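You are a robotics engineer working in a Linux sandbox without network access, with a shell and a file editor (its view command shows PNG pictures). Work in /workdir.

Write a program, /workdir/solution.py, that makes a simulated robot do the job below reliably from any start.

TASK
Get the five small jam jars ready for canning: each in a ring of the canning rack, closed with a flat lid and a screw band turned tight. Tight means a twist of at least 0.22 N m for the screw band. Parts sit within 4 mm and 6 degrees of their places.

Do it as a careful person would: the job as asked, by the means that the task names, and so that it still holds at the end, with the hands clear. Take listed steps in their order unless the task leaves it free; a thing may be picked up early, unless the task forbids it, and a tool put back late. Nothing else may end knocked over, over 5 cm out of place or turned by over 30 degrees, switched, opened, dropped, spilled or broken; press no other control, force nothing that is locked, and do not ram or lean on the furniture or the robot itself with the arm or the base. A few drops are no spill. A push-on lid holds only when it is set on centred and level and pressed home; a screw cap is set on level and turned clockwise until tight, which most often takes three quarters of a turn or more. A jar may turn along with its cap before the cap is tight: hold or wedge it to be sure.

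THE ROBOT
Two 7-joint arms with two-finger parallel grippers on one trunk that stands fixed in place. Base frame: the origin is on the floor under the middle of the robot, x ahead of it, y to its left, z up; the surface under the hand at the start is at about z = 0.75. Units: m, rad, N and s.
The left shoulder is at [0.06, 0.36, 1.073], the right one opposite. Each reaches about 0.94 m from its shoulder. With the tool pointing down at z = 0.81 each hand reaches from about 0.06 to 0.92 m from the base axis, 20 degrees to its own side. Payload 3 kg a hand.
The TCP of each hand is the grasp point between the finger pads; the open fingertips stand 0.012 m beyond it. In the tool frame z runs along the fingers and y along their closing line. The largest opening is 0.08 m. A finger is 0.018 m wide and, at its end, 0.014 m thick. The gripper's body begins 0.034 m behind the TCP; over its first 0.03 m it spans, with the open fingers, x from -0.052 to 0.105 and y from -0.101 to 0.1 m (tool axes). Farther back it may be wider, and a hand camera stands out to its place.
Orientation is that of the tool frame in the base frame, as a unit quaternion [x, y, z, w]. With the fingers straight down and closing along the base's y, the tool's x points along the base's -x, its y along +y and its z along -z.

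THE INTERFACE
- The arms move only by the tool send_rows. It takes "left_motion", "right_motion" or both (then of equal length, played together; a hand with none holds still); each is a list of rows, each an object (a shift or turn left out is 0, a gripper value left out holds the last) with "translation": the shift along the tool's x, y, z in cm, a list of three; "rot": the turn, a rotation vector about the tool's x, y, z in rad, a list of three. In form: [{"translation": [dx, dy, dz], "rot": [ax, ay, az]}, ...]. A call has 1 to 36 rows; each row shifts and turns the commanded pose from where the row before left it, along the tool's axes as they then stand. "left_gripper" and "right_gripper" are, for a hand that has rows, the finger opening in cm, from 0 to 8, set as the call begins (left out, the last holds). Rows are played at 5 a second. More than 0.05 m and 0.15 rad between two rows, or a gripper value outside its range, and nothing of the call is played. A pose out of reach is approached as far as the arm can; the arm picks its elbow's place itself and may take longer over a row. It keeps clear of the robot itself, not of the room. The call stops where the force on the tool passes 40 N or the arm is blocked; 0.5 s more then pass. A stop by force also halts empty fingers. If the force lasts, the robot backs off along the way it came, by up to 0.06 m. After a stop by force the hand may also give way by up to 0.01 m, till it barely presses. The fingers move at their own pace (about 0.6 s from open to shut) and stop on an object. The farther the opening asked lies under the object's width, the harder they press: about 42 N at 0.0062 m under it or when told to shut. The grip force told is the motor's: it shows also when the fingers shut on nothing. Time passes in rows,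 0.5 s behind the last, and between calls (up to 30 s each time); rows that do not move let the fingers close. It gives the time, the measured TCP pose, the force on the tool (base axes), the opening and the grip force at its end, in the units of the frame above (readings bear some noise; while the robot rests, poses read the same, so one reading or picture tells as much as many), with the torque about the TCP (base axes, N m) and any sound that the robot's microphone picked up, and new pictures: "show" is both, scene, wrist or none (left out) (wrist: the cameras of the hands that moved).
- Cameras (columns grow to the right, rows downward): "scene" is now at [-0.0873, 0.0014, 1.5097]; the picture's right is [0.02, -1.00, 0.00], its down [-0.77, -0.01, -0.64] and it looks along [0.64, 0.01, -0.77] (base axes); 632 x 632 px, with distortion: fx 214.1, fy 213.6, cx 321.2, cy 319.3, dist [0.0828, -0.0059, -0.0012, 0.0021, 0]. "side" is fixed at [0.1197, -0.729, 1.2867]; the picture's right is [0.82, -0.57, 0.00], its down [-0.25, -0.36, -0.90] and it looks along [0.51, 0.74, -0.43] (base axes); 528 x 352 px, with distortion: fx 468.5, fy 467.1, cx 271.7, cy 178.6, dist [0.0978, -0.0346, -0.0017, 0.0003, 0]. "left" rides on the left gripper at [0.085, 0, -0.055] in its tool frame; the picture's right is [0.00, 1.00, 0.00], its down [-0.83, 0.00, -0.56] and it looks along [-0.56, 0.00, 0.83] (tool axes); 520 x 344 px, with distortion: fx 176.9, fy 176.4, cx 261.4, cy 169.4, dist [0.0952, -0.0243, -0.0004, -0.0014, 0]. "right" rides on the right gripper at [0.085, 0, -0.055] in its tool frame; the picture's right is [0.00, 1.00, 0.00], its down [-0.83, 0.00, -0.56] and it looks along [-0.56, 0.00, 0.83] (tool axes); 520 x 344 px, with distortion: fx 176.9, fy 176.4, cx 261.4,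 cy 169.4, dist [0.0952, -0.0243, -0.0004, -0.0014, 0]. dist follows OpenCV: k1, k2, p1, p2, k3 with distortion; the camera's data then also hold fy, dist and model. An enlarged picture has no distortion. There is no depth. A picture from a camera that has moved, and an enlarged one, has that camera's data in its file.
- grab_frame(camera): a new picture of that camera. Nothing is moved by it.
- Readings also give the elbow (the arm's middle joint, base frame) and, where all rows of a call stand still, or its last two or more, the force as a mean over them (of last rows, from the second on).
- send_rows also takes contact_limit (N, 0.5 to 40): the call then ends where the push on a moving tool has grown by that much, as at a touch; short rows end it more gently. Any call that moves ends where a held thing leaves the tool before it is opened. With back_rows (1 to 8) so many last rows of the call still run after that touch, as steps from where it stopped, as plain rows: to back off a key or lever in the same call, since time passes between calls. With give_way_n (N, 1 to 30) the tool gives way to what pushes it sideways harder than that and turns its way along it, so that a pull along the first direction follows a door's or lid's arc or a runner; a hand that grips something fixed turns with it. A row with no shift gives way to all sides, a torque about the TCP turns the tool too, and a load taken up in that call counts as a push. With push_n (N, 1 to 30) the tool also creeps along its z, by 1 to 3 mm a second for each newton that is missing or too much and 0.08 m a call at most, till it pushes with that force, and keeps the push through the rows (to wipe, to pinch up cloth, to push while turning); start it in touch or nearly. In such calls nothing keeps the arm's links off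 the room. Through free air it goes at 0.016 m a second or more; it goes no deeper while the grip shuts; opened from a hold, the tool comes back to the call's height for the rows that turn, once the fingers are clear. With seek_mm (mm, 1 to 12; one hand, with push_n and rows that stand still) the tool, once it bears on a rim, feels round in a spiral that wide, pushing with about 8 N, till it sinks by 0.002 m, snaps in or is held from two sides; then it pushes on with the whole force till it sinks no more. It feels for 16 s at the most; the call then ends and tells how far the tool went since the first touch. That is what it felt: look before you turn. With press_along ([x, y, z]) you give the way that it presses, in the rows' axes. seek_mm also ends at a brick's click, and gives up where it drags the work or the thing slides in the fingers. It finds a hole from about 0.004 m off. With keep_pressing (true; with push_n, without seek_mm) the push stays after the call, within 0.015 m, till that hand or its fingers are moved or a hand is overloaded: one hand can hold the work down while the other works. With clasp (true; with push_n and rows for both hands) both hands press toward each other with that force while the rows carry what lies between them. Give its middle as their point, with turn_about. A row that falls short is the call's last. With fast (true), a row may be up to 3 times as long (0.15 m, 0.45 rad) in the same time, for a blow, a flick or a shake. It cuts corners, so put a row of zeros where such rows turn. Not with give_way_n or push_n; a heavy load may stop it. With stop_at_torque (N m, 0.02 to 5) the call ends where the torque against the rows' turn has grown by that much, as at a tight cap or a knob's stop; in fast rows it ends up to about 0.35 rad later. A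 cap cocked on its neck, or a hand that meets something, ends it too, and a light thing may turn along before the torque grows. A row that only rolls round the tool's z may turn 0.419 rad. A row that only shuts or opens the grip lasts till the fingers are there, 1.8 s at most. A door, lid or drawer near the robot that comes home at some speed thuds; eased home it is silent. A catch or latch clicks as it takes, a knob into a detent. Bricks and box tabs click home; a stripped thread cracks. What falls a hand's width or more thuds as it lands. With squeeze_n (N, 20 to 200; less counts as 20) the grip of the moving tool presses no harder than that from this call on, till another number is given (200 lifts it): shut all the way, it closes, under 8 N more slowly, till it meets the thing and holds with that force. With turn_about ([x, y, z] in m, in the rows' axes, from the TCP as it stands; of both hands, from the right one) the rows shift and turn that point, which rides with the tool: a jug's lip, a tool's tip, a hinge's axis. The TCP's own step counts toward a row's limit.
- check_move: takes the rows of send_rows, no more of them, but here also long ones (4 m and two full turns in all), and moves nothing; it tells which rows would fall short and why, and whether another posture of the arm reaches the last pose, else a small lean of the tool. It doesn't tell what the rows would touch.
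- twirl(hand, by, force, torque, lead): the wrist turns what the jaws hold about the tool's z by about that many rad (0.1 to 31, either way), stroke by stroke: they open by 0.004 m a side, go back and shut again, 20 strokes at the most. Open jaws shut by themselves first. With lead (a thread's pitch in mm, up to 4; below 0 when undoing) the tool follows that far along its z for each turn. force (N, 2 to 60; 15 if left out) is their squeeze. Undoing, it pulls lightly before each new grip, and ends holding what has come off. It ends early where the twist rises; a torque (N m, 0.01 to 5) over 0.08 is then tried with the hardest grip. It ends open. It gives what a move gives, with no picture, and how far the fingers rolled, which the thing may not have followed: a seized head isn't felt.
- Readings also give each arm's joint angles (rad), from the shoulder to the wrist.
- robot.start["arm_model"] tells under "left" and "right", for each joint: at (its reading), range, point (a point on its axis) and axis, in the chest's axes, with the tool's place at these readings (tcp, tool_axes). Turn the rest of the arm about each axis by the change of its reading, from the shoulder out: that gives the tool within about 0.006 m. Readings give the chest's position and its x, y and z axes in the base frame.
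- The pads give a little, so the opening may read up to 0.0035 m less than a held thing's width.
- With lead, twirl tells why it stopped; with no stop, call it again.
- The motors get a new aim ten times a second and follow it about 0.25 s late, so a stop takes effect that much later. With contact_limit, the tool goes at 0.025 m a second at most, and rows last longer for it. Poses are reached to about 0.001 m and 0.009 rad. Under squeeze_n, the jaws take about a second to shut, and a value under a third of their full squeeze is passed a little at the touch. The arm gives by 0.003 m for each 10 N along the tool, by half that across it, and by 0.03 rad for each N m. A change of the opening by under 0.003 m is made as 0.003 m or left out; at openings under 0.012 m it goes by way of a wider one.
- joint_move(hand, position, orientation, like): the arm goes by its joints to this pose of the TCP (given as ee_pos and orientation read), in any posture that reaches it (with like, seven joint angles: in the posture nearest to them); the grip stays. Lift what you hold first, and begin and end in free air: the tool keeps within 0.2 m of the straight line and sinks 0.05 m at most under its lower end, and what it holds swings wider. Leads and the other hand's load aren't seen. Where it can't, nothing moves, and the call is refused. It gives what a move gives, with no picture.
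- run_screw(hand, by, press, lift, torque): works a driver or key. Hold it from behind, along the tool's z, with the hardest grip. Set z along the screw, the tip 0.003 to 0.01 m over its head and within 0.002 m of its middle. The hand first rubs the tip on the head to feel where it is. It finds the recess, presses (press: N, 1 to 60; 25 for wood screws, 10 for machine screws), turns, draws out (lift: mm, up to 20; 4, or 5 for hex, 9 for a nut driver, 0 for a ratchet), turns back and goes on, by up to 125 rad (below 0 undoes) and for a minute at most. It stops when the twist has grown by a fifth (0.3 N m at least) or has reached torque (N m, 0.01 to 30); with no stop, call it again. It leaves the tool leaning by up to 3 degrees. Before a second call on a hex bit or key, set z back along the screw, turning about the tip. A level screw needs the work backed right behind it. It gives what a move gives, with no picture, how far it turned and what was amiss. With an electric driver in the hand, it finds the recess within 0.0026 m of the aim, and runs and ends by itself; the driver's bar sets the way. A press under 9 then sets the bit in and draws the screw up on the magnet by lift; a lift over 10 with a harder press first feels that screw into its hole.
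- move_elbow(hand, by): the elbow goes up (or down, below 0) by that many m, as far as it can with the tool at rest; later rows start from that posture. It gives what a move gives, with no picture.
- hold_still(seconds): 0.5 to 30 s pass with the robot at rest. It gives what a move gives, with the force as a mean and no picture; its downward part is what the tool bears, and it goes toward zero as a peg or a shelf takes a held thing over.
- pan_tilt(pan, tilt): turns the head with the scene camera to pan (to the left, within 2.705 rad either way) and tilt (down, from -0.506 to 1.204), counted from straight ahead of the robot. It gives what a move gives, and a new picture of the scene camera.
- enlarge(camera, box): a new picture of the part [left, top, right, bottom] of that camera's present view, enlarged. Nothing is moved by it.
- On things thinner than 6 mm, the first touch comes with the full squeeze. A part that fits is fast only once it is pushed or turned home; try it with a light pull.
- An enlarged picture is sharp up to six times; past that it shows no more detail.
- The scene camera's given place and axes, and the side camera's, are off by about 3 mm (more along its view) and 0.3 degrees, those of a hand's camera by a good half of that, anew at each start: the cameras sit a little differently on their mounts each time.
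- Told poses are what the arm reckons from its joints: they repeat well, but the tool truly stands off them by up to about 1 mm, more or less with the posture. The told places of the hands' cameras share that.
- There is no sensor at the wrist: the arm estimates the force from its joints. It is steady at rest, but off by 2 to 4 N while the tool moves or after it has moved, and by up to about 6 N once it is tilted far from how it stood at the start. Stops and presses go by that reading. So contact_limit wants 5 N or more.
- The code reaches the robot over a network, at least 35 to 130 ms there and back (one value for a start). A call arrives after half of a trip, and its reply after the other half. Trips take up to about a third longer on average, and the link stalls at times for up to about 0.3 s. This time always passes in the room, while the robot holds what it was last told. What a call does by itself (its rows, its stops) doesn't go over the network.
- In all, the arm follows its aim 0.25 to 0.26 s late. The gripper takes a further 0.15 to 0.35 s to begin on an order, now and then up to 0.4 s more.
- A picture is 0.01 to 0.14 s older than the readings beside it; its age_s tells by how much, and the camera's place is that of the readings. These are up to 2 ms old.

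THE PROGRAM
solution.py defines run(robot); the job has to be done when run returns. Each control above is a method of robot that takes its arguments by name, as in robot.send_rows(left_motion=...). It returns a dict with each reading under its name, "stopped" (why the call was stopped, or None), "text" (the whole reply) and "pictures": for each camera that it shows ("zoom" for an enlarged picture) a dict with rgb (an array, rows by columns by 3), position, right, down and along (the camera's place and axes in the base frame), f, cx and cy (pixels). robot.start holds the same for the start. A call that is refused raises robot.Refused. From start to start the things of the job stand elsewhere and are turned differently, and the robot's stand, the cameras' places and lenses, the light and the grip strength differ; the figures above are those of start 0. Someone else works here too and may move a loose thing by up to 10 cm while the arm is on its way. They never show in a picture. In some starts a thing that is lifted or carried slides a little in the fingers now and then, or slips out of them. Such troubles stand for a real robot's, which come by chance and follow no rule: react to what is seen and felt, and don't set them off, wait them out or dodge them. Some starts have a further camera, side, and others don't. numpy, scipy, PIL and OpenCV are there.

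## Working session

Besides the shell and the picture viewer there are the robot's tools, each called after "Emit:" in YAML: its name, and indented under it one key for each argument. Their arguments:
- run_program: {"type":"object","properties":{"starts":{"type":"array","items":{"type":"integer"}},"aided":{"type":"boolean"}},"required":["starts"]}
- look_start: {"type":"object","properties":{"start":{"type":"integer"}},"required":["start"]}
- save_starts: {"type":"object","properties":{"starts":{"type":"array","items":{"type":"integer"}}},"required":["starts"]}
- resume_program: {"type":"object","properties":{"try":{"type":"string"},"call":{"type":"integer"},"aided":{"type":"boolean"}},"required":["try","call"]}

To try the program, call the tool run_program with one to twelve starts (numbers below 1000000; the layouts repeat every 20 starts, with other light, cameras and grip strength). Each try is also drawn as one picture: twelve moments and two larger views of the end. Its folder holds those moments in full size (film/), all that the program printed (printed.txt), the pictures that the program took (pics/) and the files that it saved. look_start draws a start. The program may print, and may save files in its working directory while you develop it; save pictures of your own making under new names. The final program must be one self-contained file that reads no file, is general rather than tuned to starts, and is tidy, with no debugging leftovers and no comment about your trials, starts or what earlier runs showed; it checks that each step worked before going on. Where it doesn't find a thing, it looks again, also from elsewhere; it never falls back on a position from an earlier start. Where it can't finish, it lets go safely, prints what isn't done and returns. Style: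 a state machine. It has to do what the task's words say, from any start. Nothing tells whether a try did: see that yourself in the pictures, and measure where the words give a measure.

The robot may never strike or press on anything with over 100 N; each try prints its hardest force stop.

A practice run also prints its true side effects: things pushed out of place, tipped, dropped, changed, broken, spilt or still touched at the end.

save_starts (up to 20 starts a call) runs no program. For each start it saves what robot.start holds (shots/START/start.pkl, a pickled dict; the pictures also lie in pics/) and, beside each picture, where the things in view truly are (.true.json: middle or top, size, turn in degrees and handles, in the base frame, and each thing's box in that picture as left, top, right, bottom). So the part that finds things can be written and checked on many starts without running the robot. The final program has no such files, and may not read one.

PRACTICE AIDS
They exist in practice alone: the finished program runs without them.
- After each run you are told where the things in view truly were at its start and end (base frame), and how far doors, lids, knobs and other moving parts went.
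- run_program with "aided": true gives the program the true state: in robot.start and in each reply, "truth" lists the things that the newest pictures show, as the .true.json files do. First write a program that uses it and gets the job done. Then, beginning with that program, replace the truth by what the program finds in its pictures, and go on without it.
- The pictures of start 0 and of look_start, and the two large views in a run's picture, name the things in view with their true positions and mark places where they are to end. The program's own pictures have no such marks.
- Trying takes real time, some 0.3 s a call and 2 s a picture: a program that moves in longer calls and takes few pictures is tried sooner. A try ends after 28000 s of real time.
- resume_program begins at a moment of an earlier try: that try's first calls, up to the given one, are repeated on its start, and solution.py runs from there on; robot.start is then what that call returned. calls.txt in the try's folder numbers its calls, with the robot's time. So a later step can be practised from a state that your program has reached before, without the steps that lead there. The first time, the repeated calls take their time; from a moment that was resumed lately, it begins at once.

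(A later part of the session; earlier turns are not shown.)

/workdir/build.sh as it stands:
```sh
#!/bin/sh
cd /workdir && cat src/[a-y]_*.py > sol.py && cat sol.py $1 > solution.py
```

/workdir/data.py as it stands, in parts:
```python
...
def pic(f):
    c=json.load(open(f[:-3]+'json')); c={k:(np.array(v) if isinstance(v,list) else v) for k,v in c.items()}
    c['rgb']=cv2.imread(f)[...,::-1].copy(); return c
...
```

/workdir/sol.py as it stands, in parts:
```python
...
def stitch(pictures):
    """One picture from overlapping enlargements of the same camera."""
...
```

```bash
cd /workdir; cat src/f_job.py
```

```text
# ---------------------------------------------------------------- the job

@dataclass(frozen=True)
class Part:
    """How a kind of part is taken: the TCP's height over its underside and the gripper's readings."""
    name: str
    radius: float
    height: float
    grip_height: float
    width: float
    opening: float


OPEN_JAR = Part("jar", JAR_RADIUS, JAR_HEIGHT, 0.052, 0.0555, 0.074)
CLOSED_JAR = Part("closed jar", JAR_RADIUS, CLOSED_HEIGHT, 0.075, 0.0538, 0.068)
LID = Part("lid", LID_RADIUS, LID_HEIGHT, 0.011, 0.047, 0.062)
BAND = Part("band", BAND_RADIUS, BAND_HEIGHT, BAND_HEIGHT, 0.0538, 0.066)


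@dataclass(eq=False)
class Load:
    part: Part
    in_hand: Pose

    def points(self):
        rims = np.vstack([circle(self.part.radius, z, 12)[:, :3] for z in (0, self.part.height)])
        return rims @ self.in_hand.R.T + self.in_hand.p


@dataclass(eq=False)
class Plan:
    hand: Hand
    pose: Pose
    tilt: float
    cost: float


LOOK_BACK = 0.07        # from a part's top back along the tool to the TCP, when looking at it
OVER_ALL = 0.865        # an empty hand travels with all of it above this
GRIP_TILTS = np.array([0, 8, -8, 16, -16, 24, -24, 32]) * DEG
RIGHTING_TILTS = np.array([60, 65, 70]) * DEG
SCREW_PUSH = 10
TWIST = 0.22
MAX_TROUBLES = 25


def say(*words):
    print(*words)


class Job:
    """The state machine.  Each state does one step, checks it and names the next state."""

    def __init__(self, robot):
        self.robot = robot
        self.readings = dict(robot.start)
        self.left, self.right = (Hand(robot, side, self.readings) for side in ("left", "right"))
        self.hands = (self.left, self.right)
        self.seen = self.room = self.lid_stands = self.head_lens = None
        self.jar = None
        self.misses = []

    def run(self):
        state, troubles = self.survey, 0
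        while state is not None:
            try:
                state = state()
            except (Trouble, self.robot.Refused) as trouble:
                say("trouble:", trouble)
                troubles += 1
                self.let_go()
                state = self.survey if troubles < MAX_TROUBLES else self.give_up

    # ------------------------------------------------------------ states

    def survey(self):
        """Looks over the table and chooses the jar to work on."""
        for hand in self.hands:
            self.park(hand)
        if self.head_lens is None:
            self.head_lens = self.robot.pan_tilt(pan=0.0, tilt=0.8)["pictures"]["scene"]
        f, cx, cy = (self.head_lens[key] for key in ("f", "cx", "cy"))
        boxes = [[int(v) for v in (cx + f * u, cy - f * 0.27, cx + f * (u + 0.6), cy + f * 0.33)] for u in (-0.8, -0.3, 0.2)]
        pictures = [self.robot.enlarge(camera="scene", box=box)["pictures"]["zoom"] for box in boxes]
        self.seen = Survey(View(stitch(pictures)), self.seen and self.seen.rack)
        if self.lid_stands is None:
            self.lid_stands = [lid.p for lid in self.seen.lids]
        self.room = Room(self.seen, self.lid_stands)
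        if len(self.seen.racked) == JARS:
            say("All five jars stand closed in the rack.")
            return None
        self.jar = self.choose(self.seen.jars, "jar", lambda jar: norm((jar.p - [0.4, 0, 0])[:2]) - 0.3 * (jar.p[0] < 0.49))
        return self.fetch_jar

    def fetch_jar(self):
        """Stands the jar upright on a free spot in front of the board."""
        if self.jar.quality and self.good_work_spot(self.jar.p):
            return self.inspect
        plan, jar = self.approach(self.hands[:1], OPEN_JAR, self.jar, find_open_jar)
        hand = plan.hand
        self.room.remove(self.jar.p)
        self.room.remove(jar.point(JAR_HEIGHT / 2))
        spot = self.work_spot()
        self.take(hand, OPEN_JAR, jar, plan.pose)
        self.set_down(hand, spot, plan.tilt)
        self.jar = Pose(spot, EYE)
        self.room.add_jar(spot)
        self.park(hand)
        return self.inspect

    def inspect(self):
        """Measures the open jar on the work spot."""
        self.calibrate(self.right)
        return self.put_lid

    def put_lid(self):
        hand = self.right
        guess = self.choose(self.seen.lids, "lid", lambda lid: -lid.p[1])
        plan, lid = self.approach([hand], LID, guess, find_lid)
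        self.seen.lids.remove(guess)
        self.take(hand, LID, lid, plan.pose)
        self.room.remove(lid.p)
        view = self.hover(hand, self.jar, LID_SEAT, lid_top, hand.roll(hand.pose))
        jar = view.locate(jar_mouth, [Pose(self.jar.p, R) for R in spun([EYE], 8)], 0.012, FLAT)
        if jar.quality < SEEN:
            raise Trouble("the jar is not where it stood")
        self.jar = Pose(at_height(jar.p, TABLE), EYE)
        seat = self.holding_at(hand, self.jar.point(LID_SEAT))
        hand.move(seat.moved(0.008 * UP), step=0.02)
        hand.settle(seat.moved(0.008 * UP))
        hand.feel(seat.moved(0.001 * UP), 5, 0.0015)
        self.release(hand)
        hand.move(hand.pose.moved(0.06 * UP))
        lid = find_near(hand.look(self.jar.point(JAR_HEIGHT), 0.045), lid_top, self.jar.moved(LID_SEAT * UP))
        if lid.quality < SEEN or norm(lid.p - self.jar.point(LID_SEAT)) > 0.003 or lid.tilt > 4 * DEG:
            raise Trouble("the lid does not sit on the jar")
        return self.put_band

    def put_band(self):
        hand = self.right
        guess = self.choose(self.seen.bands, "band", lambda band: band.p[0] - 0.3 * band.p[1])
        plan, band = self.approach([hand], BAND, guess, find_band)
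        self.seen.bands.remove(guess)
        self.take(hand, BAND, band, plan.pose)
        self.room.remove(band.p)
        if plan.tilt:
            spot = self.free_spot(BAND)
            self.set_down(hand, spot, plan.tilt)
            self.seen.bands.append(Pose(spot, EYE))
            return self.put_band
        view = self.hover(hand, self.jar, BAND_SEAT + 0.008, band_top, MAX_ROLL)
        lid = find_near(view, lid_top, self.jar.moved(LID_SEAT * UP))
        if lid.quality < SEEN:
            raise Trouble("the jar is not where it stood")
        self.jar = Pose(at_height(lid.p, TABLE), EYE)
        seat = self.holding_at(hand, self.jar.point(BAND_SEAT))
        above = seat.moved((LID_SEAT + LID_HEIGHT + 0.003 - BAND_SEAT) * UP)
        hand.move(above, step=0.02)
        hand.settle(above)
        hand.feel(seat, 5, 0.002)
        if hand.pose.p[2] - seat.p[2] > 0.011:
            raise Trouble("the band does not go over the lid")
        self.stroke(hand)
        return self.screw

    def screw(self):
        """Runs the band down until it stops sinking."""
        hand = self.right
        for _ in range(5):
            band = self.see_band(hand, MAX_ROLL)
            if band.p[2] - TABLE < BAND_SEAT + 0.0008:
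                return self.tighten
            self.close_on(hand, BAND, band, hand.upright(band.point(BAND.grip_height), MAX_ROLL))
            self.stroke(hand)
        raise Trouble("the band does not run down")

    def tighten(self):
        """Lifts the jar by its band, holds it with the left hand and twists."""
        top, side = self.right, self.left
        self.see_band(top, self.twist_roll())
        jar = self.jar
        self.close_on(top, CLOSED_JAR, jar, top.upright(jar.point(CLOSED_JAR.grip_height), self.twist_roll()))
        hold = self.side_hold(jar.p)
        self.travel(side, Pose(hold.point(-0.08), hold.R), MAX_OPENING)
        top.move(top.pose.moved((hold.p[2] - 0.027 - jar.p[2]) * UP), step=0.025)
        self.check_hold(top)
        side.move(Pose(hold.point(-0.045), hold.R))
        if side.feel(hold, 10):
            raise Trouble("the left hand met the jar")
        side.settle(hold, 0.001)
        side.grip(0)
        if abs(side.opening - OPEN_JAR.width) > 0.003:
            raise Trouble("the left hand does not hold the jar")
        twist = self.twist(top, side)
        side.grip(MAX_OPENING)
        side.move(Pose(hold.point(-0.08), hold.R))
        self.set_down(top, jar.p, 0.0)
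        self.park(side)
        if twist < 1.3 * TWIST:
            raise Trouble("the band is not tight")
        return self.rack

    def rack(self):
        """Stands the closed jar in the farthest free ring."""
        free = [k for k, place in enumerate(ring_places(self.seen.rack))
                if all(norm(place - taken) > 0.03 for taken in self.seen.racked)]
        ring = max(free, key=lambda k: ring_places(self.seen.rack)[k][0])
        goal = Pose(ring_places(self.seen.rack)[ring], EYE)
        plan = self.plan(self.hands, CLOSED_JAR, goal, GRIP_TILTS[GRIP_TILTS >= 0])
        hand = plan.hand
        self.park(self.other(hand))
        self.calibrate(hand)
        rack = self.see_rack(hand)
        place = min(ring_places(rack), key=lambda p: norm(p - goal.p))
        grip, jar = self.approach([hand], CLOSED_JAR, self.jar, self.find_closed_jar, [plan.tilt], hand.roll(plan.pose))
        self.take(hand, CLOSED_JAR, jar, grip.pose)
        self.room.remove(jar.p)
        plan = self.plan([hand], CLOSED_JAR, Pose(place, EYE), [plan.tilt], hand.roll(plan.pose))
        self.carry(hand, plan.pose.moved((RING_TOP + 0.008) * UP))
        band = self.in_hand(hand, hand.look(hand.pose.p, 0.045), band_top, BAND_SEAT)
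        seat = self.holding_at(hand, place)
        hand.move(seat.moved((RING_TOP + 0.002) * UP))
        hand.settle(seat.moved((RING_TOP + 0.002) * UP), 0.0006)
        hand.feel(seat.moved(-0.004 * UP), 7, 0.003)
        if hand.pose.p[2] - seat.p[2] > 0.008:
            raise Trouble("the jar does not go into its ring")
        self.release(hand)
        self.room.add_jar(place)
        hand.move(hand.pose.moved(0.05 * UP))
        return self.survey

    def give_up(self):
        say("Not done:", JARS - len(self.seen.racked), "jars are not closed and in the rack.")
        for hand in self.hands:
            self.park(hand)

    # ------------------------------------------------------------ choosing

    def other(self, hand):
        return self.right if hand is self.left else self.left

    def choose(self, things, name, cost):
        """The cheapest thing; one at a place where a step has failed comes later."""
        if not things:
            raise Trouble(f"no {name} in sight")
        return min(things, key=lambda thing: cost(thing) + sum(norm((thing.p - p)[:2]) < 0.04 for p in self.misses))

    def side_hold(self, spot):
        """The left hand's pose for holding a jar that has been lifted off this spot."""
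        return Pose(at_height(spot, TABLE + 0.125), turn(-95 * DEG * UP) @ turn(-85 * DEG * EYE[1]) @ DOWN)

    def twist_roll(self):
        return 125 * DEG - self.right.middle_yaw(self.jar.p)

    def work_room(self, spot, apart_from=None):
        hold, points = self.side_hold(spot), hand_points(MAX_OPENING)
        around_jar = circle(0.06, 0.03, 16)[:, :3]
        return min(self.room.clearance(Pose(spot, EYE), around_jar, apart_from),
                   *(self.room.clearance(Pose(hold.point(back), hold.R), points, apart_from) for back in (0, -0.04, -0.08)))

    def good_work_spot(self, p):
        return 0.36 < p[0] < 0.45 and -0.17 < p[1] < 0.1 and self.work_room(at_height(p, TABLE), p) > 0.005

    def work_spot(self):
        spots = [np.array([x, y, TABLE]) for x in (0.41, 0.38) for y in (-0.03, -0.08, 0.03, -0.14)]
        return max(spots, key=lambda spot: min(self.work_room(spot), 0.02))

    def free_spot(self, part):
        spots = [np.array([x, y, TABLE]) for x in (0.43, 0.37) for y in (-0.22, -0.3, -0.14, -0.38)]
        return max(spots, key=lambda spot: min(self.room.clearance(Pose(spot, EYE), circle(0.11, 0.02, 24)[:, :3]), 0.02))

    def plan(self, hands, part, thing, tilts=None, roll=None):
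        """The best way for one of these hands to hold the part in this pose."""
        lying = thing.tilt > 45 * DEG
        if tilts is None:
            tilts = RIGHTING_TILTS if lying else GRIP_TILTS
        base, points = Pose(thing.p, swing(UP, thing.axis)), hand_points(part.opening)
        plans = []
        for hand, tilt, spin in itertools.product(hands, tilts, steps(72 if lying else 36)):
            pose = base.then(grip_in_part(part.grip_height, spin, tilt))
            stretch = max(hand.stretch(pose), hand.stretch(pose.moved(0.06 * UP)))
            if pose.axis[2] > -0.3 or stretch > MAX_STRETCH or abs(hand.roll(pose)) > MAX_ROLL:
                continue
            gap = min(self.room.clearance(Pose(pose.point(back), pose.R), points, thing.point(part.height / 2))
                      for back in (0, -0.03))
            usual = hand.sign * 45 * DEG if roll is None else roll
            cost = (max(0, 0.012 - gap) * 150 + max(0, 0.003 - gap) * 600 + max(0, stretch - 0.68) * 12
                    + 0.4 * bool(tilt) + abs(tilt) + 0.1 * abs(hand.roll(pose) - usual))
            plans.append(Plan(hand, pose, tilt, cost))
        if not plans:
            raise Trouble(f"a {part.name} is out of reach")
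        return min(plans, key=lambda plan: plan.cost)

    # ------------------------------------------------------------ moving

    def travel(self, hand, goal, opening=None):
        """Brings an empty hand to the goal, over the top of everything."""
        start, points = hand.pose, hand_points(MAX_OPENING)
        ends = [pose.moved(max(0, OVER_ALL - pose.p[2] - (points @ pose.R[2]).min()) * UP) for pose in (start, goal)]
        if norm((goal.p - start.p)[:2]) < 0.03 and norm(turn_between(start.R, goal.R)) < 0.3:
            ends = []
        hand.move(*(end for end, pose in zip(ends, (start, goal)) if end.p[2] > pose.p[2] + 0.002), goal, opening=opening)

    def park(self, hand):
        if norm(hand.pose.p - hand.home.p) > 0.02:
            self.travel(hand, hand.home)

    def carry(self, hand, goal):
        """Brings a load to the goal as low as the things on the way allow."""
        start = hand.pose
        points = np.vstack([hand_points(hand.opening), hand.load.points()])
        lane = [None] + [np.array([0.42, y, 0]) for y in (start.p[1], goal.p[1])]
        for rise, via in itertools.product(np.arange(0, 0.16, 0.015), lane):
            z = max(start.p[2], goal.p[2]) + rise
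            stops = [Pose(at_height(pose.p, z), pose.R) for pose in (start, goal)]
            if via is not None:
                stops.insert(1, Pose(at_height(via, z), hand.way(*stops)[len(hand.way(*stops)) // 2].R))
            poses = [pose for a, b in zip(stops, stops[1:]) for pose in hand.way(a, b, step=0.02)]
            if all(self.room.clearance(pose, points) > 0.012 and hand.stretch(pose) < MAX_STRETCH + 0.008 for pose in poses):
                break
        hand.move(*stops, goal, step=0.03)
        self.check_hold(hand)

    def holding_at(self, hand, p):
        """The hand's pose that stands its load upright at p, with the least turn."""
        held = hand.pose.then(hand.load.in_hand)
        return Pose(p, swing(held.axis, UP) @ held.R).then(hand.load.in_hand.inverse())

    # ------------------------------------------------------------ looking

    def approach(self, hands, part, thing, find, tilts=None, roll=None):
        """Goes over the part and looks, until it shows where the hand is about to take it."""
        plan = self.plan(hands, part, thing, tilts, roll)
        hand = plan.hand
        self.park(self.other(hand))
        for _ in range(4):
            back = LOOK_BACK + max(0.0, part.height - part.grip_height)
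            self.travel(hand, Pose(plan.pose.point(-back), plan.pose.R), part.opening)
            seen = find(hand.look([thing.p, thing.point(part.height)], 0.06), thing)
            if seen.quality < SEEN:
                self.misses.append(thing.p)
                raise Trouble(f"the {part.name} is not where it was")
            thing = seen if seen.tilt > 5 * DEG else Pose(seen.point(part.height) - part.height * UP, EYE)
            before, plan = plan, self.plan([hand], part, thing, tilts, hand.roll(plan.pose))
            if norm(plan.pose.p - before.pose.p) < 0.015 and norm(turn_between(plan.pose.R, before.pose.R)) < 12 * DEG:
                return plan, thing
        raise Trouble(f"the {part.name} does not show the same twice")

    def calibrate(self, hand):
        """Finds how far the hand's camera sits off its told place, from two opposite views of the jar."""
        if hand.camera_error is not None:
            return
        seen = []
        for roll in (-90 * DEG * hand.sign, 90 * DEG * hand.sign):
            self.travel(hand, hand.upright(self.jar.point(JAR_HEIGHT + 0.05), roll))
            view = hand.look(self.jar.point(JAR_HEIGHT), 0.05)
            if hand is self.right:
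                jar = with_thread_start(view, view.locate(jar_mouth, [Pose(self.jar.p, R) for R in spun([EYE], 8)], 0.02, FLAT))
            else:
                jar = view.locate(band_top, [self.jar.moved(BAND_SEAT * UP)], 0.02, FLAT).moved(-BAND_SEAT * UP)
            if jar.quality < SEEN:
                raise Trouble("the jar is not where it stood")
            seen.append((jar.p, hand.pose.R))
        (p0, R0), (p1, R1) = seen
        middle = at_height((p0 + p1) / 2, TABLE)
        hand.camera_error = (R0.T @ (p0 - middle) + R1.T @ (p1 - middle)) / 2
        self.jar = Pose(middle, EYE)

    def in_hand(self, hand, view, outline, height=0.0):
        """Measures how the load sits between the fingers."""
        expected = hand.pose.then(hand.load.in_hand)
        seen = find_near(view, outline, Pose(expected.point(height), expected.R), rises=(0.0, -0.004))
        if seen.quality < SEEN:
            raise Trouble(f"the {hand.load.part.name} has moved in the fingers")
        hand.load.in_hand = hand.pose.inverse().then(Pose(seen.point(-height), seen.R))

    def hover(self, hand, jar, seat, outline, roll):
        """Holds the load over the jar, and gives a picture that shows both."""
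        self.carry(hand, hand.upright(jar.point(JAR_HEIGHT + 0.05 + hand.load.part.grip_height), roll))
        view = hand.look([hand.pose.point(0.005), jar.point(JAR_HEIGHT)], 0.033)
        self.in_hand(hand, view, outline)
        return view

    def see_band(self, hand, roll):
        """Looks at the band on the jar from above."""
        goal = hand.upright(self.jar.point(CLOSED_HEIGHT + 0.04), roll)
        if norm(hand.pose.p - goal.p) < 0.06:
            hand.move(Pose(goal.p, hand.pose.R), opening=BAND.opening)
            self.spin(hand, roll - hand.roll(hand.pose), 0.4)
        self.travel(hand, goal, BAND.opening)
        band = find_near(hand.look(self.jar.point(JAR_HEIGHT), 0.045), band_top, self.jar.moved(BAND_SEAT * UP), 0.012, (0.0, 0.005))
        if band.quality < SEEN:
            raise Trouble("the jar is not where it stood")
        self.jar = Pose(at_height(band.point(BAND_HEIGHT / 2), TABLE), EYE)
        return band

    def find_closed_jar(self, view, guess):
        return view.locate(band_top, [guess.moved(BAND_SEAT * UP)], 0.03, FLAT).moved(-BAND_SEAT * UP)

    def see_rack(self, hand):
        middle = self.seen.rack.p
        R = turn(bearing(middle - hand.shoulder) * UP) @ DOWN
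        camera = Pose(np.zeros(3), R).then(hand.camera)
        self.travel(hand, Pose(middle - camera.p - 0.27 * unit(camera.axis - 0.25 * UP), R), MAX_OPENING)
        rack = hand.look(middle, 0.135).locate(rack_plate, [Pose(middle, turn(a * DEG * UP) @ self.seen.rack.R) for a in (-2, 0, 2)],
                                               0.02, SWIVELLED)
        if rack.quality < 0.25:
            raise Trouble("the rack is not where it was")
        return rack

    # ------------------------------------------------------------ taking and putting

    def close_on(self, hand, part, thing, grip):
        """Comes down along the tool and shuts the fingers on the part."""
        clear = FINGERTIP + 0.01 + max(0.0, part.height - part.grip_height)
        hand.move(Pose(grip.point(-clear), grip.R), opening=part.opening, step=0.03)
        hand.settle(Pose(grip.point(-clear), grip.R), 0.001)
        if hand.feel(grip) and norm(hand.pose.p - grip.p) > 0.003:
            self.misses.append(thing.p)
            raise Trouble(f"the fingers met something at the {part.name}")
        hand.settle(grip, 0.0006)
        hand.grip(0)
        if abs(hand.opening - part.width) > 0.003:
            self.misses.append(thing.p)
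            raise Trouble(f"the fingers did not shut on the {part.name}")
        hand.load = Load(part, hand.pose.inverse().then(thing))
        hand.load.in_hand.p[1] = 0.0

    def take(self, hand, part, thing, grip):
        self.close_on(hand, part, thing, grip)
        hand.move(hand.pose.moved(0.025 * UP), step=0.015)
        self.check_hold(hand)

    def check_hold(self, hand):
        if abs(hand.opening - hand.load.part.width) > 0.004:
            raise Trouble(f"the {hand.load.part.name} has slipped out")

    def set_down(self, hand, spot, tilt):
        part = hand.load.part
        plan = self.plan([hand], part, Pose(spot, EYE), [tilt], hand.roll(hand.pose))
        self.carry(hand, plan.pose.moved(0.012 * UP))
        if not hand.feel(plan.pose.moved(-0.008 * UP), 6, 0.003):
            raise Trouble(f"the {part.name} did not meet the table")
        self.release(hand)
        hand.move(Pose(hand.pose.point(-0.05), hand.pose.R))

    def release(self, hand):
        hand.grip(hand.load.part.opening)
        hand.load = None

    def let_go(self):
        for hand in self.hands:
            if hand.load is not None and hand.opening > 0.02:
                hand.feel(hand.pose.moved(-0.15 * UP))
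            hand.load = None
            hand.grip(MAX_OPENING)
            hand.send(hand.rows([Pose(hand.pose.point(-0.03), hand.pose.R)]))

    # ------------------------------------------------------------ screwing

    def spin(self, hand, angle, step, **options):
        """Turns the tool about its own axis, counter-clockwise from above."""
        count = int(abs(angle) / step) + 1
        return hand.send([{"rot": [0, 0, -angle / count]}] * count, **options)

    def stroke(self, hand):
        """Turns the held band clockwise as far as the wrist goes, pressing it on."""
        angle = hand.roll(hand.pose) + MAX_ROLL
        count = 36
        held = hand.load.in_hand
        rows = [{"rot": (-held.axis * angle / count).tolist()}] * count
        hand.send(rows, push_n=SCREW_PUSH, turn_about=held.point(BAND_HEIGHT / 2).tolist())
        hand.send([{"translation": [0, 0, -100 * GIVE * SCREW_PUSH]}])
        self.release(hand)

    def twist(self, top, side):
        def torques():
            self.readings.update(self.robot.hold_still(seconds=0.5))
            return np.array([top.reading("torque")[2], -side.reading("torque")[2]])

        before = torques()
        for _ in range(3):
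            stopped = self.spin(top, -0.35, 0.01, stop_at_torque=0.36)
            twist = torques() - before
            say("twist", stopped, twist, top.roll(top.pose) / DEG)
            if twist.mean() > 1.4 * TWIST:
                break
        return twist.mean()


def run(robot):
    Job(robot).run()
```

```bash
cd /workdir; cat runs/010_start65/printed.txt | grep -v '^$' | cut -c1-230; ls runs/010_start65 runs/010_start65/film
```

```text
== survey #0 t0
    #1 t3 l n12  p[319.8,579.6,1000.6] F[-0.2, -2.1, 1.4] Tz0.15 w80.0 q7 -0.43 
    #2 t6 r n11  p[318.9,-579.8,999.7] F[0.1, -0.3, -1.1] Tz0.05 w80.0 q7 -0.50 
  survey pic2 rack[692.8,-0.8] q0.50 racked0 jars:(0.51,0.26 q0.62) (0.63,0.38 q0.65) (0.62,0.17 q0.63) (0.77,0.17 q0.70) (0.75,0.27 q0.71) bands:(0.77,-0.19 q0.50) (0.78,-0.29 q0.46) (0.64,-0.47 q0.65) (0.70,-0.38 q0.67) (0.65,-0
== fetch_jar #6 t7
  plan jar left tilt0 roll44 cost0.00 stretch0.510
    #7 t15 l n13 {'left_gripper': 7.4} p[623.7,166.6,907.1] F[-1.4, -3.7, -0.1] Tz0.02 w74.1 q7 -0.04 
  fit pic3 jar_mouth q0.65 p[622.8,170.4,761.3] tilt[ 0.3 -0.2] err [-1.,0.2,-0.7] truetilt 0
  plan jar left tilt0 roll44 cost0.00 stretch0.509
    #9 t17 l n3 {'left_gripper': 7.4} p[622.9,169.4,856.8] F[1.9, -0.3, -0.2] Tz0.16 w74.1 q7 -0.05 
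    #10 t20 l n10 {'contact_limit': 7} p[623.2,170.,813.5] F[0.3, -2.8, 1.4] Tz0.28 w74.1 q7 -0.05 
    #11 t22 l n1 {'left_gripper': 0} p[623.2,169.8,813.6] F[0.9, -3.4, 1.8] Tz0.28 w55.2 q7 -0.05 
    #12 t23 l n3  p[623.5,169.9,839.1] F[0.1, -3.3, -1.7] Tz-0.05 w55.2 q7 -0.05 
  plan jar left tilt0 roll40 cost0.01 stretch0.526
    #13 t28 l n22  p[409.7,-139.4,813.6] F[-1.6, -2.5, -0.8] Tz0.02 w55.2 q7 0.02 
    #14 t30 l n8 {'contact_limit': 6} p[409.5,-140.1,801.9] F[0.0, -2.9, -0.3] Tz0.19 w55.2 q7 0.03 stopped in row 7 (left hand): the force on the tool changed by as much as was asked; the commanded pose now lies on the row's line
    #15 t31 l n1 {'left_gripper': 7.4} p[409.6,-140.2,802.] F[0.5, -2.4, 1.9] Tz0.2 w74.1 q7 0.03 
    #16 t32 l n3  p[409.4,-139.8,851.9] F[-0.3, -1.9, 0.2] Tz0.11 w74.1 q7 0.01 
    #17 t37 l n19  p[323.3,579.4,1004.2] F[0.4, -3.4, 2.5] Tz-0.06 w74.1 q7 -0.43 
== inspect #17 t37
    #18 t42 r n24  p[410.8,-140.1,873.6] F[0.4, -0.7, -0.6] Tz0.01 w80.0 q7 -2.35 
  fit pic4 jar_mouth q0.78 p[407.7,-139.8,748.2] tilt[0. 0.] err [-2.3,0.2,-1.8] truetilt 0
    #20 t48 r n27  p[411.1,-140.5,874.1] F[-1.4, -0.1, 0.4] Tz0.07 w80.0 q7 0.78 
  fit pic5 jar_mouth q0.73 p[413.,-141.4,747.7] tilt[ 0. -0.] err [3.,-1.4,-2.3] truetilt 0
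  calib right [-2.8,-0.2,2.1]
== put_lid #21 t48
  plan lid right tilt0 roll-14 cost0.05 stretch0.463
    #22 t52 r n13 {'right_gripper': 6.2} p[536.7,-95.2,860.1] F[0.2, 1.7, 1.5] Tz0.07 w62.1 q7 -0.62 
  fit pic6 lid_top q0.53 p[537.3,-90.7,779.6] tilt[-1.2 -1.4] err [-0.7,-0.7,0.6] truetilt 0
  plan lid right tilt0 roll-14 cost0.00 stretch0.466
    #24 t53 r n3 {'right_gripper': 6.2} p[536.6,-91.,812.2] F[-0.5, -1.8, 1.4] Tz0.01 w62.1 q7 -0.64 
    #25 t55 r n6 {'contact_limit': 7} p[537.2,-91.3,790.5] F[0.0, -0.1, 0.4] Tz0.15 w62.1 q7 -0.64 
    #26 t57 r n1 {'right_gripper': 0} p[537.3,-90.5,790.9] F[-0.2, 0.0, -0.1] Tz-0.06 w46.5 q7 -0.63 
    #27 t58 r n3  p[537.1,-91.4,815.5] F[-0.3, -1.3, -0.8] Tz-0.02 w46.5 q7 -0.64 
    #28 t61 r n11  p[410.2,-140.1,884.8] F[-0.9, 0.6, 0.3] Tz-0.02 w46.5 q7 -0.52 
  fit pic7 lid_top q0.57 p[410.7,-139.7,873.6] tilt[ 0.2 -0.4] err [-0.2,-0.7,0.6] truetilt 0
  inhand lid p[-0.6,-0.3,11.2] was[0.2,0.,11.3] tilt[-0.1 -0.3  0. ]
  fit pic7 jar_mouth q0.74 p[410.2,-140.7,749.1] tilt[-0. -0.] err [0.2,-0.7,-0.9] truetilt 0
    #30 t62 r n4  p[409.6,-141.,840.8] F[-0.1, -1.3, 0.8] Tz0.06 w46.5 q7 -0.56 
    #31 t63 r n1  p[410.4,-140.5,842.1] F[0.1, -1.0, 0.2] Tz0.21 w46.5 q7 -0.55 
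    #32 t64 r n1  p[409.6,-140.9,840.4] F[-0.5, -0.4, 0.4] Tz0.03 w46.5 q7 -0.53 
    #33 t64 r n1  p[409.6,-141.8,841.3] F[-0.6, -1.8, -0.5] Tz0.03 w46.5 q7 -0.54 
    #34 t65 r n1  p[409.8,-140.7,841.4] F[0.7, -0.9, -0.2] Tz0.02 w46.5 q7 -0.56 
    #35 t67 r n6 {'contact_limit': 5} p[410.2,-140.8,836.5] F[-0.4, 0.9, 2.0] Tz0.04 w46.5 q7 -0.56 stopped in row 6 (right hand): the force on the tool changed by as much as was asked; the commanded pose now lies on the row's lin
    #36 t68 r n1 {'right_gripper': 6.2} p[409.4,-140.7,836.6] F[0.3, 0.3, 1.3] Tz-0.01 w62.3 q7 -0.54 
    #37 t70 r n3  p[409.7,-140.9,896.5] F[0.4, -1.2, 0.3] Tz-0.07 w62.3 q7 -0.49 
  fit pic8 lid_top q0.61 p[409.5,-140.5,822.4] tilt[ 0.5 -0.2] err [-0.5,-0.5,0.4] truetilt 0
== put_band #38 t70
  plan band right tilt0 roll10 cost0.19 stretch0.526
    #39 t72 r n8 {'right_gripper': 6.6} p[645.9,-205.7,845.8] F[0.7, -1.1, -0.4] Tz0.07 w66.5 q7 -1.07 
  fit pic9 band_top q0.59 p[646.,-201.3,763.1] tilt[0.1 0.1] err [0.,-0.3,1.6] truetilt 0
  plan band right tilt0 roll10 cost0.00 stretch0.527
    #41 t74 r n3 {'right_gripper': 6.6} p[646.2,-201.2,800.8] F[0.4, -0.5, 1.5] Tz0.15 w66.5 q7 -1.10 
    #42 t75 r n6 {'contact_limit': 7} p[646.3,-201.3,777.6] F[0.4, -0.7, -0.1] Tz0.12 w66.5 q7 -1.10 
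    #43 t77 r n1 {'right_gripper': 0} p[646.3,-201.3,777.7] F[0.4, -0.9, -0.1] Tz0.13 w53.6 q7 -1.10 
    #44 t78 r n3  p[646.4,-201.2,802.9] F[0.6, -3.3, -0.9] Tz-0.09 w53.6 q7 -1.09 
    #45 t84 r n27  p[409.4,-140.9,888.5] F[0.1, -1.1, 0.5] Tz-0.12 w53.6 q7 -3.42 
  fit pic10 band_top q0.66 p[409.2,-141.7,873.6] tilt[ 0.  -0.1] err [0.2,0.3,0.1] truetilt 0
  inhand band p[-0.8,0.5,14.9] was[0.1,0.,14.6] tilt[ 0.2 -0.1  0. ]
  fit pic10 lid_top q0.44 p[409.9,-139.9,822.] tilt[1.5 2.4] err [-0.,0.2,-0.] truetilt 0
    #47 t86 r n4  p[410.2,-138.8,843.8] F[-0.5, 0.5, -0.9] Tz0.15 w53.6 q7 -3.36 
    #48 t88 r n10 {'contact_limit': 5} p[411.3,-139.2,834.8] F[0.7, -1.1, 1.1] Tz0.16 w53.6 q7 -3.37 stopped in row 7 (right hand): the force on the tool changed by as much as was asked; the commanded pose now lies on the row's li
    #49 t96 r n36 {'push_n': 10} p[411.2,-138.6,830.2] F[0.3, -0.2, 10.9] Tz0.13 w53.6 q7 1.68 
    #50 t96 r n1  p[409.9,-139.2,830.4] F[1.9, -0.2, 0.2] Tz0.0 w53.6 q7 1.68 
    #51 t98 r n1 {'right_gripper': 6.6} p[410.1,-139.2,829.4] F[-0.6, -1.4, 0.9] Tz0.06 w65.5 q7 1.67 
== screw #51 t98
    #52 t98 r n1 {'right_gripper': 6.6} p[409.6,-140.5,867.4] F[0.0, 1.6, 0.7] Tz0.05 w65.5 q7 1.81 
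    #53 t102 r n14  p[409.4,-139.8,868.3] F[-0.1, -0.8, -0.6] Tz0.01 w65.5 q7 -3.43 
    #54 t103 r n1 {'right_gripper': 6.6} p[410.5,-139.9,867.4] F[0.6, -1.9, 0.8] Tz-0.04 w65.5 q7 -3.39 
  fit pic11 band_top q0.59 p[411.,-140.3,816.] tilt[0. 0.] err [0.,0.7,0.5] truetilt 0
    #56 t104 r n1 {'right_gripper': 6.6} p[410.6,-141.,852.5] F[1.0, -0.8, 0.5] Tz0.12 w65.5 q7 -3.44 
    #57 t104 r n1  p[411.6,-139.8,853.5] F[1.1, -1.7, 0.5] Tz-0.16 w65.5 q7 -3.44 
    #58 t106 r n6 {'contact_limit': 7} p[411.,-140.4,830.6] F[-0.1, -0.7, 0.5] Tz0.12 w65.5 q7 -3.49 
    #59 t108 r n1 {'right_gripper': 0} p[410.9,-140.4,830.6] F[0.2, -0.9, 0.9] Tz0.08 w54.1 q7 -3.48 
    #60 t116 r n36 {'push_n': 10} p[411.6,-139.8,826.2] F[-1.5, -0.4, 12.0] Tz0.15 w54.1 q7 1.43 
    #61 t116 r n1  p[410.8,-140.1,826.5] F[0.4, 0.1, 0.5] Tz-0.09 w54.1 q7 1.43 
    #62 t118 r n1 {'right_gripper': 6.6} p[410.9,-140.2,826.5] F[0.6, 0.1, 1.2] Tz-0.03 w66.0 q7 1.43 
    #63 t118 r n1 {'right_gripper': 6.6} p[410.7,-140.6,867.2] F[0.2, 0.8, 0.8] Tz-0.13 w66.0 q7 1.73 
    #64 t122 r n14  p[411.5,-140.7,867.4] F[0.7, -0.4, -1.1] Tz-0.2 w66.0 q7 -3.44 
    #65 t123 r n1 {'right_gripper': 6.6} p[411.3,-140.6,867.3] F[0.6, -0.7, -0.9] Tz-0.25 w66.0 q7 -3.42 
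  fit pic12 band_top q0.62 p[411.,-140.,813.6] tilt[0.1 0.1] err [0.1,-0.,1.1] truetilt 0
    #67 t124 r n1 {'right_gripper': 6.6} p[410.7,-140.1,850.8] F[-1.2, -1.2, -0.6] Tz0.16 w66.0 q7 -3.50 
    #68 t125 r n6 {'contact_limit': 7} p[411.,-139.3,829.2] F[1.4, -1.6, 1.0] Tz0.13 w66.0 q7 -3.62 
    #69 t126 r n1  p[410.7,-140.2,828.2] F[1.3, -0.2, 1.1] Tz0.11 w66.0 q7 -3.62 
    #70 t128 r n1 {'right_gripper': 0} p[410.9,-140.2,828.3] F[-0.4, -1.3, 0.5] Tz-0.06 w53.6 q7 -3.62 
    #71 t136 r n36 {'push_n': 10} p[411.1,-140.3,825.9] F[-1.2, -0.2, 9.1] Tz0.14 w53.6 q7 1.13 
    #72 t137 r n1  p[410.9,-139.6,826.6] F[-0.3, -0.4, 0.2] Tz0.01 w53.6 q7 1.13 
    #73 t139 r n1 {'right_gripper': 6.6} p[410.8,-140.4,826.6] F[-0.7, 1.1, 2.3] Tz-0.09 w65.8 q7 1.13 
    #74 t140 r n1 {'right_gripper': 6.6} p[411.5,-139.3,867.4] F[0.4, -1.6, -0.8] Tz0.03 w65.8 q7 1.22 
    #75 t143 r n14  p[410.8,-139.3,868.] F[0.9, -0.7, -0.7] Tz-0.11 w65.8 q7 -3.45 
    #76 t144 r n1 {'right_gripper': 6.6} p[411.5,-140.9,866.9] F[0.3, -1.6, -1.4] Tz-0.06 w65.8 q7 -3.46 
  fit pic13 band_top q0.62 p[411.5,-139.7,814.1] tilt[0.  0.2] err [0.5,0.3,1.6] truetilt 0
    #78 t145 r n1 {'right_gripper': 6.6} p[411.4,-139.6,851.3] F[0.6, -2.2, 2.8] Tz0.11 w65.8 q7 -3.52 
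    #79 t146 r n1  p[411.5,-139.6,851.4] F[0.4, -0.9, 0.8] Tz-0.04 w65.8 q7 -3.56 
    #80 t147 r n6 {'contact_limit': 7} p[412.1,-140.2,828.] F[-1.2, -0.4, 1.1] Tz0.0 w65.8 q7 -3.66 
    #81 t148 r n1  p[410.9,-138.2,829.9] F[-1.3, -2.2, -0.6] Tz-0.05 w65.8 q7 -3.62 
    #82 t149 r n1  p[412.,-140.4,829.1] F[1.1, -0.8, 1.0] Tz0.0 w65.8 q7 -3.64 
    #83 t150 r n1  p[411.6,-139.3,829.1] F[-1.5, -0.8, -0.2] Tz-0.05 w65.8 q7 -3.64 
    #84 t152 r n1 {'right_gripper': 0} p[411.6,-139.6,829.1] F[0.0, -1.6, -0.3] Tz0.13 w53.4 q7 -3.61 
    #85 t160 r n36 {'push_n': 10} p[411.,-138.9,826.1] F[0.7, 1.6, 10.2] Tz0.03 w53.4 q7 1.10 
    #86 t160 r n1  p[410.8,-139.5,826.1] F[-0.9, 0.5, 3.0] Tz0.01 w53.4 q7 1.09 
    #87 t162 r n1 {'right_gripper': 6.6} p[410.8,-139.6,826.1] F[-0.9, -1.4, 2.0] Tz-0.02 w66.2 q7 1.09 
    #88 t162 r n1 {'right_gripper': 6.6} p[411.2,-139.8,868.2] F[0.1, 0.0, 0.4] Tz-0.03 w66.2 q7 1.19 
    #89 t166 r n14  p[411.5,-140.,867.7] F[0.4, -0.7, 0.6] Tz-0.08 w66.2 q7 -3.46 
    #90 t166 r n1 {'right_gripper': 6.6} p[411.6,-140.,868.] F[0.8, 0.7, 1.0] Tz-0.08 w66.2 q7 -3.45 
  fit pic14 band_top q0.60 p[411.5,-139.5,813.5] tilt[0.1 0.2] err [0.5,0.6,1.] truetilt 0
    #92 t168 r n1 {'right_gripper': 6.6} p[411.7,-139.8,850.7] F[-0.3, -1.3, -0.1] Tz0.04 w66.2 q7 -3.56 
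    #93 t169 r n6 {'contact_limit': 7} p[411.4,-138.9,828.2] F[-0.4, -1.8, 0.1] Tz-0.06 w66.2 q7 -3.66 
    #94 t171 r n1 {'right_gripper': 0} p[411.3,-139.,828.3] F[0.9, -2.4, -0.4] Tz-0.06 w53.8 q7 -3.67 
    #95 t179 r n36 {'push_n': 10} p[412.2,-138.8,825.9] F[2.8, -0.8, 12.0] Tz-0.06 w53.4 q7 1.08 
    #96 t180 r n1  p[411.3,-139.3,826.1] F[0.3, -0.1, 1.4] Tz0.09 w53.4 q7 1.08 
    #97 t181 r n1 {'right_gripper': 6.6} p[411.1,-139.3,826.1] F[-1.2, -0.3, 0.9] Tz0.08 w66.5 q7 1.07 
    #98 t181 r n1 {'right_gripper': 6.6} p[411.8,-139.1,867.1] F[0.2, -0.3, 0.2] Tz-0.04 w66.5 q7 1.16 
    #99 t185 r n14  p[411.7,-138.9,868.1] F[1.4, 0.2, 0.1] Tz0.02 w66.5 q7 -3.44 
    #100 t186 r n1 {'right_gripper': 6.6} p[411.8,-139.,867.1] F[1.1, -0.2, -0.1] Tz0.03 w66.5 q7 -3.45 
  fit pic15 band_top q0.61 p[407.4,-142.2,813.6] tilt[0.1 0.1] err [0.4,0.8,1.1] truetilt 0
    #102 t187 r n1 {'right_gripper': 6.6} p[407.,-142.9,850.7] F[1.3, -0.3, -0.3] Tz0.0 w66.5 q7 -3.58 
    #103 t188 r n6 {'contact_limit': 7} p[407.9,-141.7,828.7] F[-0.8, -3.3, -0.1] Tz-0.04 w66.5 q7 -3.64 
    #104 t189 r n1  p[407.6,-142.3,829.] F[1.3, -2.3, 1.3] Tz-0.1 w66.5 q7 -3.66 
    #105 t190 r n1  p[407.5,-141.9,828.1] F[-0.3, -1.2, 0.1] Tz0.02 w66.5 q7 -3.62 
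    #106 t192 r n1 {'right_gripper': 0} p[407.4,-142.,828.2] F[-0.8, -0.9, 0.7] Tz-0.01 w54.1 q7 -3.62 
    #107 t199 r n36 {'push_n': 10} p[407.1,-142.,825.9] F[0.3, -1.1, 8.9] Tz0.03 w53.6 q7 1.11 
    #108 t201 r n1  p[406.9,-142.1,826.3] F[-1.5, 0.5, -0.4] Tz-0.21 w53.6 q7 1.11 
    #109 t202 r n1 {'right_gripper': 6.6} p[407.2,-142.2,826.4] F[0.2, -1.5, 1.3] Tz-0.1 w65.5 q7 1.11 
trouble: the band does not run down
    #110 t204 l n1 {'left_gripper': 8.0} p[323.6,579.5,1004.7] F[0.2, -2.5, 0.4] Tz0.08 w80.0 q7 -0.43 
    #111 t205 l n1  p[323.7,579.5,1033.1] F[0.2, -2.0, 1.1] Tz0.13 w80.0 q7 -0.43 
    #112 t206 r n1 {'right_gripper': 8.0} p[407.2,-142.,826.7] F[-0.5, -0.5, 1.2] Tz0.02 w79.6 q7 1.11 
    #113 t207 r n1  p[406.6,-142.7,856.6] F[1.7, -1.5, 1.4] Tz-0.05 w79.6 q7 1.18 
== survey #113 t207
    #114 t208 l n1  p[320.1,579.6,1000.9] F[0.4, -3.1, 0.4] Tz0.12 w80.0 q7 -0.43 
    #115 t211 r n13  p[318.5,-579.5,999.5] F[0.0, -1.4, 0.1] Tz0.03 w79.6 q7 -1.08 
  survey pic18 rack[692.7,-0.8] q0.50 racked0 jars:(0.51,0.26 q0.63) (0.63,0.38 q0.65) (0.77,0.17 q0.71) (0.75,0.27 q0.70) bands:(0.77,-0.19 q0.52) (0.79,-0.29 q0.43) (0.45,-0.16 q0.40) (0.70,-0.38 q0.69) lids:(0.54,-0.17 q0.58) (
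== fetch_jar #118 t211
  plan jar left tilt0 roll48 cost0.00 stretch0.374
    #119 t218 l n10 {'left_gripper': 7.4} p[505.6,259.9,903.6] F[-0.4, -1.8, 2.1] Tz0.14 w74.1 q7 0.05 
  fit pic19 jar_mouth q0.12 p[511.1,237.5,754.4] tilt[ 3.4 -4.5] err [-31.7,21.5,-7.8] truetilt 0
  fit pic19 jar_mouth q0.15 p[512.6,251.,760.3] tilt[ -0.9 -16.7] err [-33.1,27.2,-3.3] truetilt 0
  fit pic19 jar_side q0.12 p[526.3,270.7,775.8] tilt[  9.9 -56.4] err [-12.3,21.2,-23.2] truetilt 0
trouble: the jar is not where it was
    #121 t224 l n1 {'left_gripper': 8.0} p[506.3,260.2,903.6] F[-1.2, -1.7, 0.9] Tz0.14 w80.0 q7 0.05 
    #122 t225 l n1  p[506.5,260.1,934.3] F[-2.0, -1.2, -0.4] Tz0.08 w80.0 q7 0.05 
    #123 t226 r n1 {'right_gripper': 8.0} p[319.,-579.7,999.2] F[0.2, -0.6, 1.0] Tz-0.05 w79.6 q7 -1.07 
    #124 t226 r n1  p[318.8,-579.5,1029.7] F[-0.7, -0.9, -0.5] Tz-0.13 w79.6 q7 -1.08 
== give_up #124 t226
Not done: 5 jars are not closed and in the rack.
    #125 t229 l n10  p[319.7,580.1,999.9] F[0.5, -3.6, 0.2] Tz0.08 w80.0 q7 -0.43 
    #126 t230 r n1  p[319.5,-579.6,1000.1] F[0.1, 0.2, 1.2] Tz-0.12 w79.6 q7 -1.08 
end 126 229.6 340
runs/010_start65:
calls.txt
film
film.png
fits.pkl
pics
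printed.txt
solution.py

runs/010_start65/film:
00_0s.png
01_15s.png
02_28s.png
03_48s.png
04_67s.png
05_84s.png
06_102s.png
07_122s.png
08_152s.png
09_179s.png
10_199s.png
11_230s.png
```

```bash
cd /workdir; ls runs/010_start65/pics | head -60; cat data.py; cat ts1.py; cat mont.py
```

```text
000_left.json
000_left.png
000_right.json
000_right.png
000_scene.json
000_scene.png
000_side.json
000_side.png
004_scene.json
004_scene.png
005_zoom.json
005_zoom.png
006_zoom.json
006_zoom.png
007_zoom.json
007_zoom.png
010_zoom.json
010_zoom.png
025_zoom.json
025_zoom.png
028_zoom.json
028_zoom.png
030_zoom.json
030_zoom.png
038_zoom.json
038_zoom.png
048_zoom.json
048_zoom.png
050_zoom.json
050_zoom.png
059_zoom.json
059_zoom.png
070_zoom.json
070_zoom.png
084_zoom.json
084_zoom.png
097_zoom.json
097_zoom.png
113_zoom.json
113_zoom.png
125_zoom.json
125_zoom.png
143_zoom.json
143_zoom.png
144_zoom.json
144_zoom.png
145_zoom.json
145_zoom.png
147_zoom.json
147_zoom.png
import json,glob,cv2,numpy as np
from scipy.spatial.transform import Rotation as Rot
def load(d):
    M=json.load(open(d+'/meta.json')); fs=sorted(glob.glob(d+'/pics/*_zoom.png'))
    assert len(fs)==len(M['meta']),(d,len(fs),len(M['meta']))
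    for m,f in zip(M['meta'],fs):
        c=json.load(open(f[:-3]+'json')); c={k:(np.array(v) if isinstance(v,list) else v) for k,v in c.items()}
        c['rgb']=cv2.imread(f)[...,::-1].copy(); m['pic']=c; m['file']=f; m['run']=d
    return M
def grid(ims,cols,out='v/a.png',scale=1):
    if scale!=1: ims=[cv2.resize(i,None,fx=scale,fy=scale,interpolation=cv2.INTER_AREA if scale<1 else cv2.INTER_CUBIC) for i in ims]
    h=max(i.shape[0] for i in ims); w=max(i.shape[1] for i in ims); rows=(len(ims)+cols-1)//cols
    M=np.zeros((rows*h,cols*w,3),np.uint8)
    for k,i in enumerate(ims):
        if i.ndim==2: i=np.dstack([i]*3)
        M[(k//cols)*h:(k//cols)*h+i.shape[0],(k%cols)*w:(k%cols)*w+i.shape[1]]=i
    cv2.imwrite(out,M[...,::-1])
def proj(c,P):
    D=np.asarray(P)-c['position']; z=D@c['along']
    return np.stack([c['cx']+c['f']*(D@c['right'])/z,c['cy']+c['f']*(D@c['down'])/z],-1)
def pic(f):
    c=json.load(open(f[:-3]+'json')); c={k:(np.array(v) if isinstance(v,list) else v) for k,v in c.items()}
    c['rgb']=cv2.imread(f)[...,::-1].copy(); return c
def rect(c,o,ex,ey,hx,hy,res,tick=0.01,gain=1):
    X,Y=np.meshgrid(np.arange(-hx,hx,res),np.arange(-hy,hy,res))
    uv=proj(c,np.array(o)+X[...,None]*np.array(ex)+Y[...,None]*np.array(ey)).astype(np.float32)
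    im=cv2.remap(c['rgb'],uv[...,0],uv[...,1],cv2.INTER_CUBIC); im=np.clip(im*float(gain),0,255).astype(np.uint8)
    for x in np.arange(-0.2,0.2,tick):
        for y in np.arange(-0.2,0.2,tick):
            cv2.drawMarker(im,(int(round((x+hx)/res)),int(round((y+hy)/res))),(0,255,0) if abs(x)+abs(y)>1e-6 else (0,255,255),cv2.MARKER_CROSS,5)
    return im
from sol import *
import pickle,glob,time
def report(s,T,tag):
    out=[tag]
    for name,L,h in(('rack',[s.rack],0.012),('jar',s.jars,0.037),('band',s.bands,0.0075),('lid',s.lids,0.002)):
        tt=[t for t in T if name in t['name']]; o=[]
        for x in L:
            t=min(tt,key=lambda t:norm(x.point(h)[:2]-t['centre'][:2])); e=norm(x.point(h)[:2]-t['centre'][:2])*1000
            o.append('%d/%d%s'%(e,x.quality*100,'t' if t['tilt'] else ''))
        out.append('%s%d[%s]'%(name,len(L),' '.join(o)))
    print(*out,'B',(s.board_half*2).round(2),len(s.racked))
if __name__=='__main__':
  for d in sorted(glob.glob('runs/009_*')):
    S=pickle.load(open(d+'/survey.pkl','rb')); t0=time.time(); s=Survey(View(stitch(S['pics']))); report(s,S['truth'],d[-2:]+' %.1fs'%(time.time()-t0))
import sys,cv2,numpy as np
def mont(files,out,cols=2,scale=1.0):
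    ims=[cv2.imread(f) for f in files]
    ims=[cv2.resize(i,None,fx=scale,fy=scale,interpolation=cv2.INTER_CUBIC if scale>1 else cv2.INTER_AREA) for i in ims]
    h=max(i.shape[0] for i in ims); w=max(i.shape[1] for i in ims)
    rows=(len(ims)+cols-1)//cols
    M=np.zeros((rows*h,cols*w,3),np.uint8)
    for k,i in enumerate(ims):
        M[(k//cols)*h:(k//cols)*h+i.shape[0],(k%cols)*w:(k%cols)*w+i.shape[1]]=i
    cv2.imwrite(out,M)
if __name__=='__main__':
    mont(sys.argv[4:],sys.argv[1],int(sys.argv[2]),float(sys.argv[3]))
```

```bash
cd /workdir; ./build.sh dev.py; cat > t_a.py <<'E'
from sol import *
import data
P=[data.pic(f'runs/010_start65/pics/{n}_zoom.png') for n in (143,144,145)]
s=stitch(P); cv2.imwrite('v/a.png',s['rgb'][...,::-1].clip(0,255).astype(np.uint8))
E
python t_a.py
```

```text
(no output)
```

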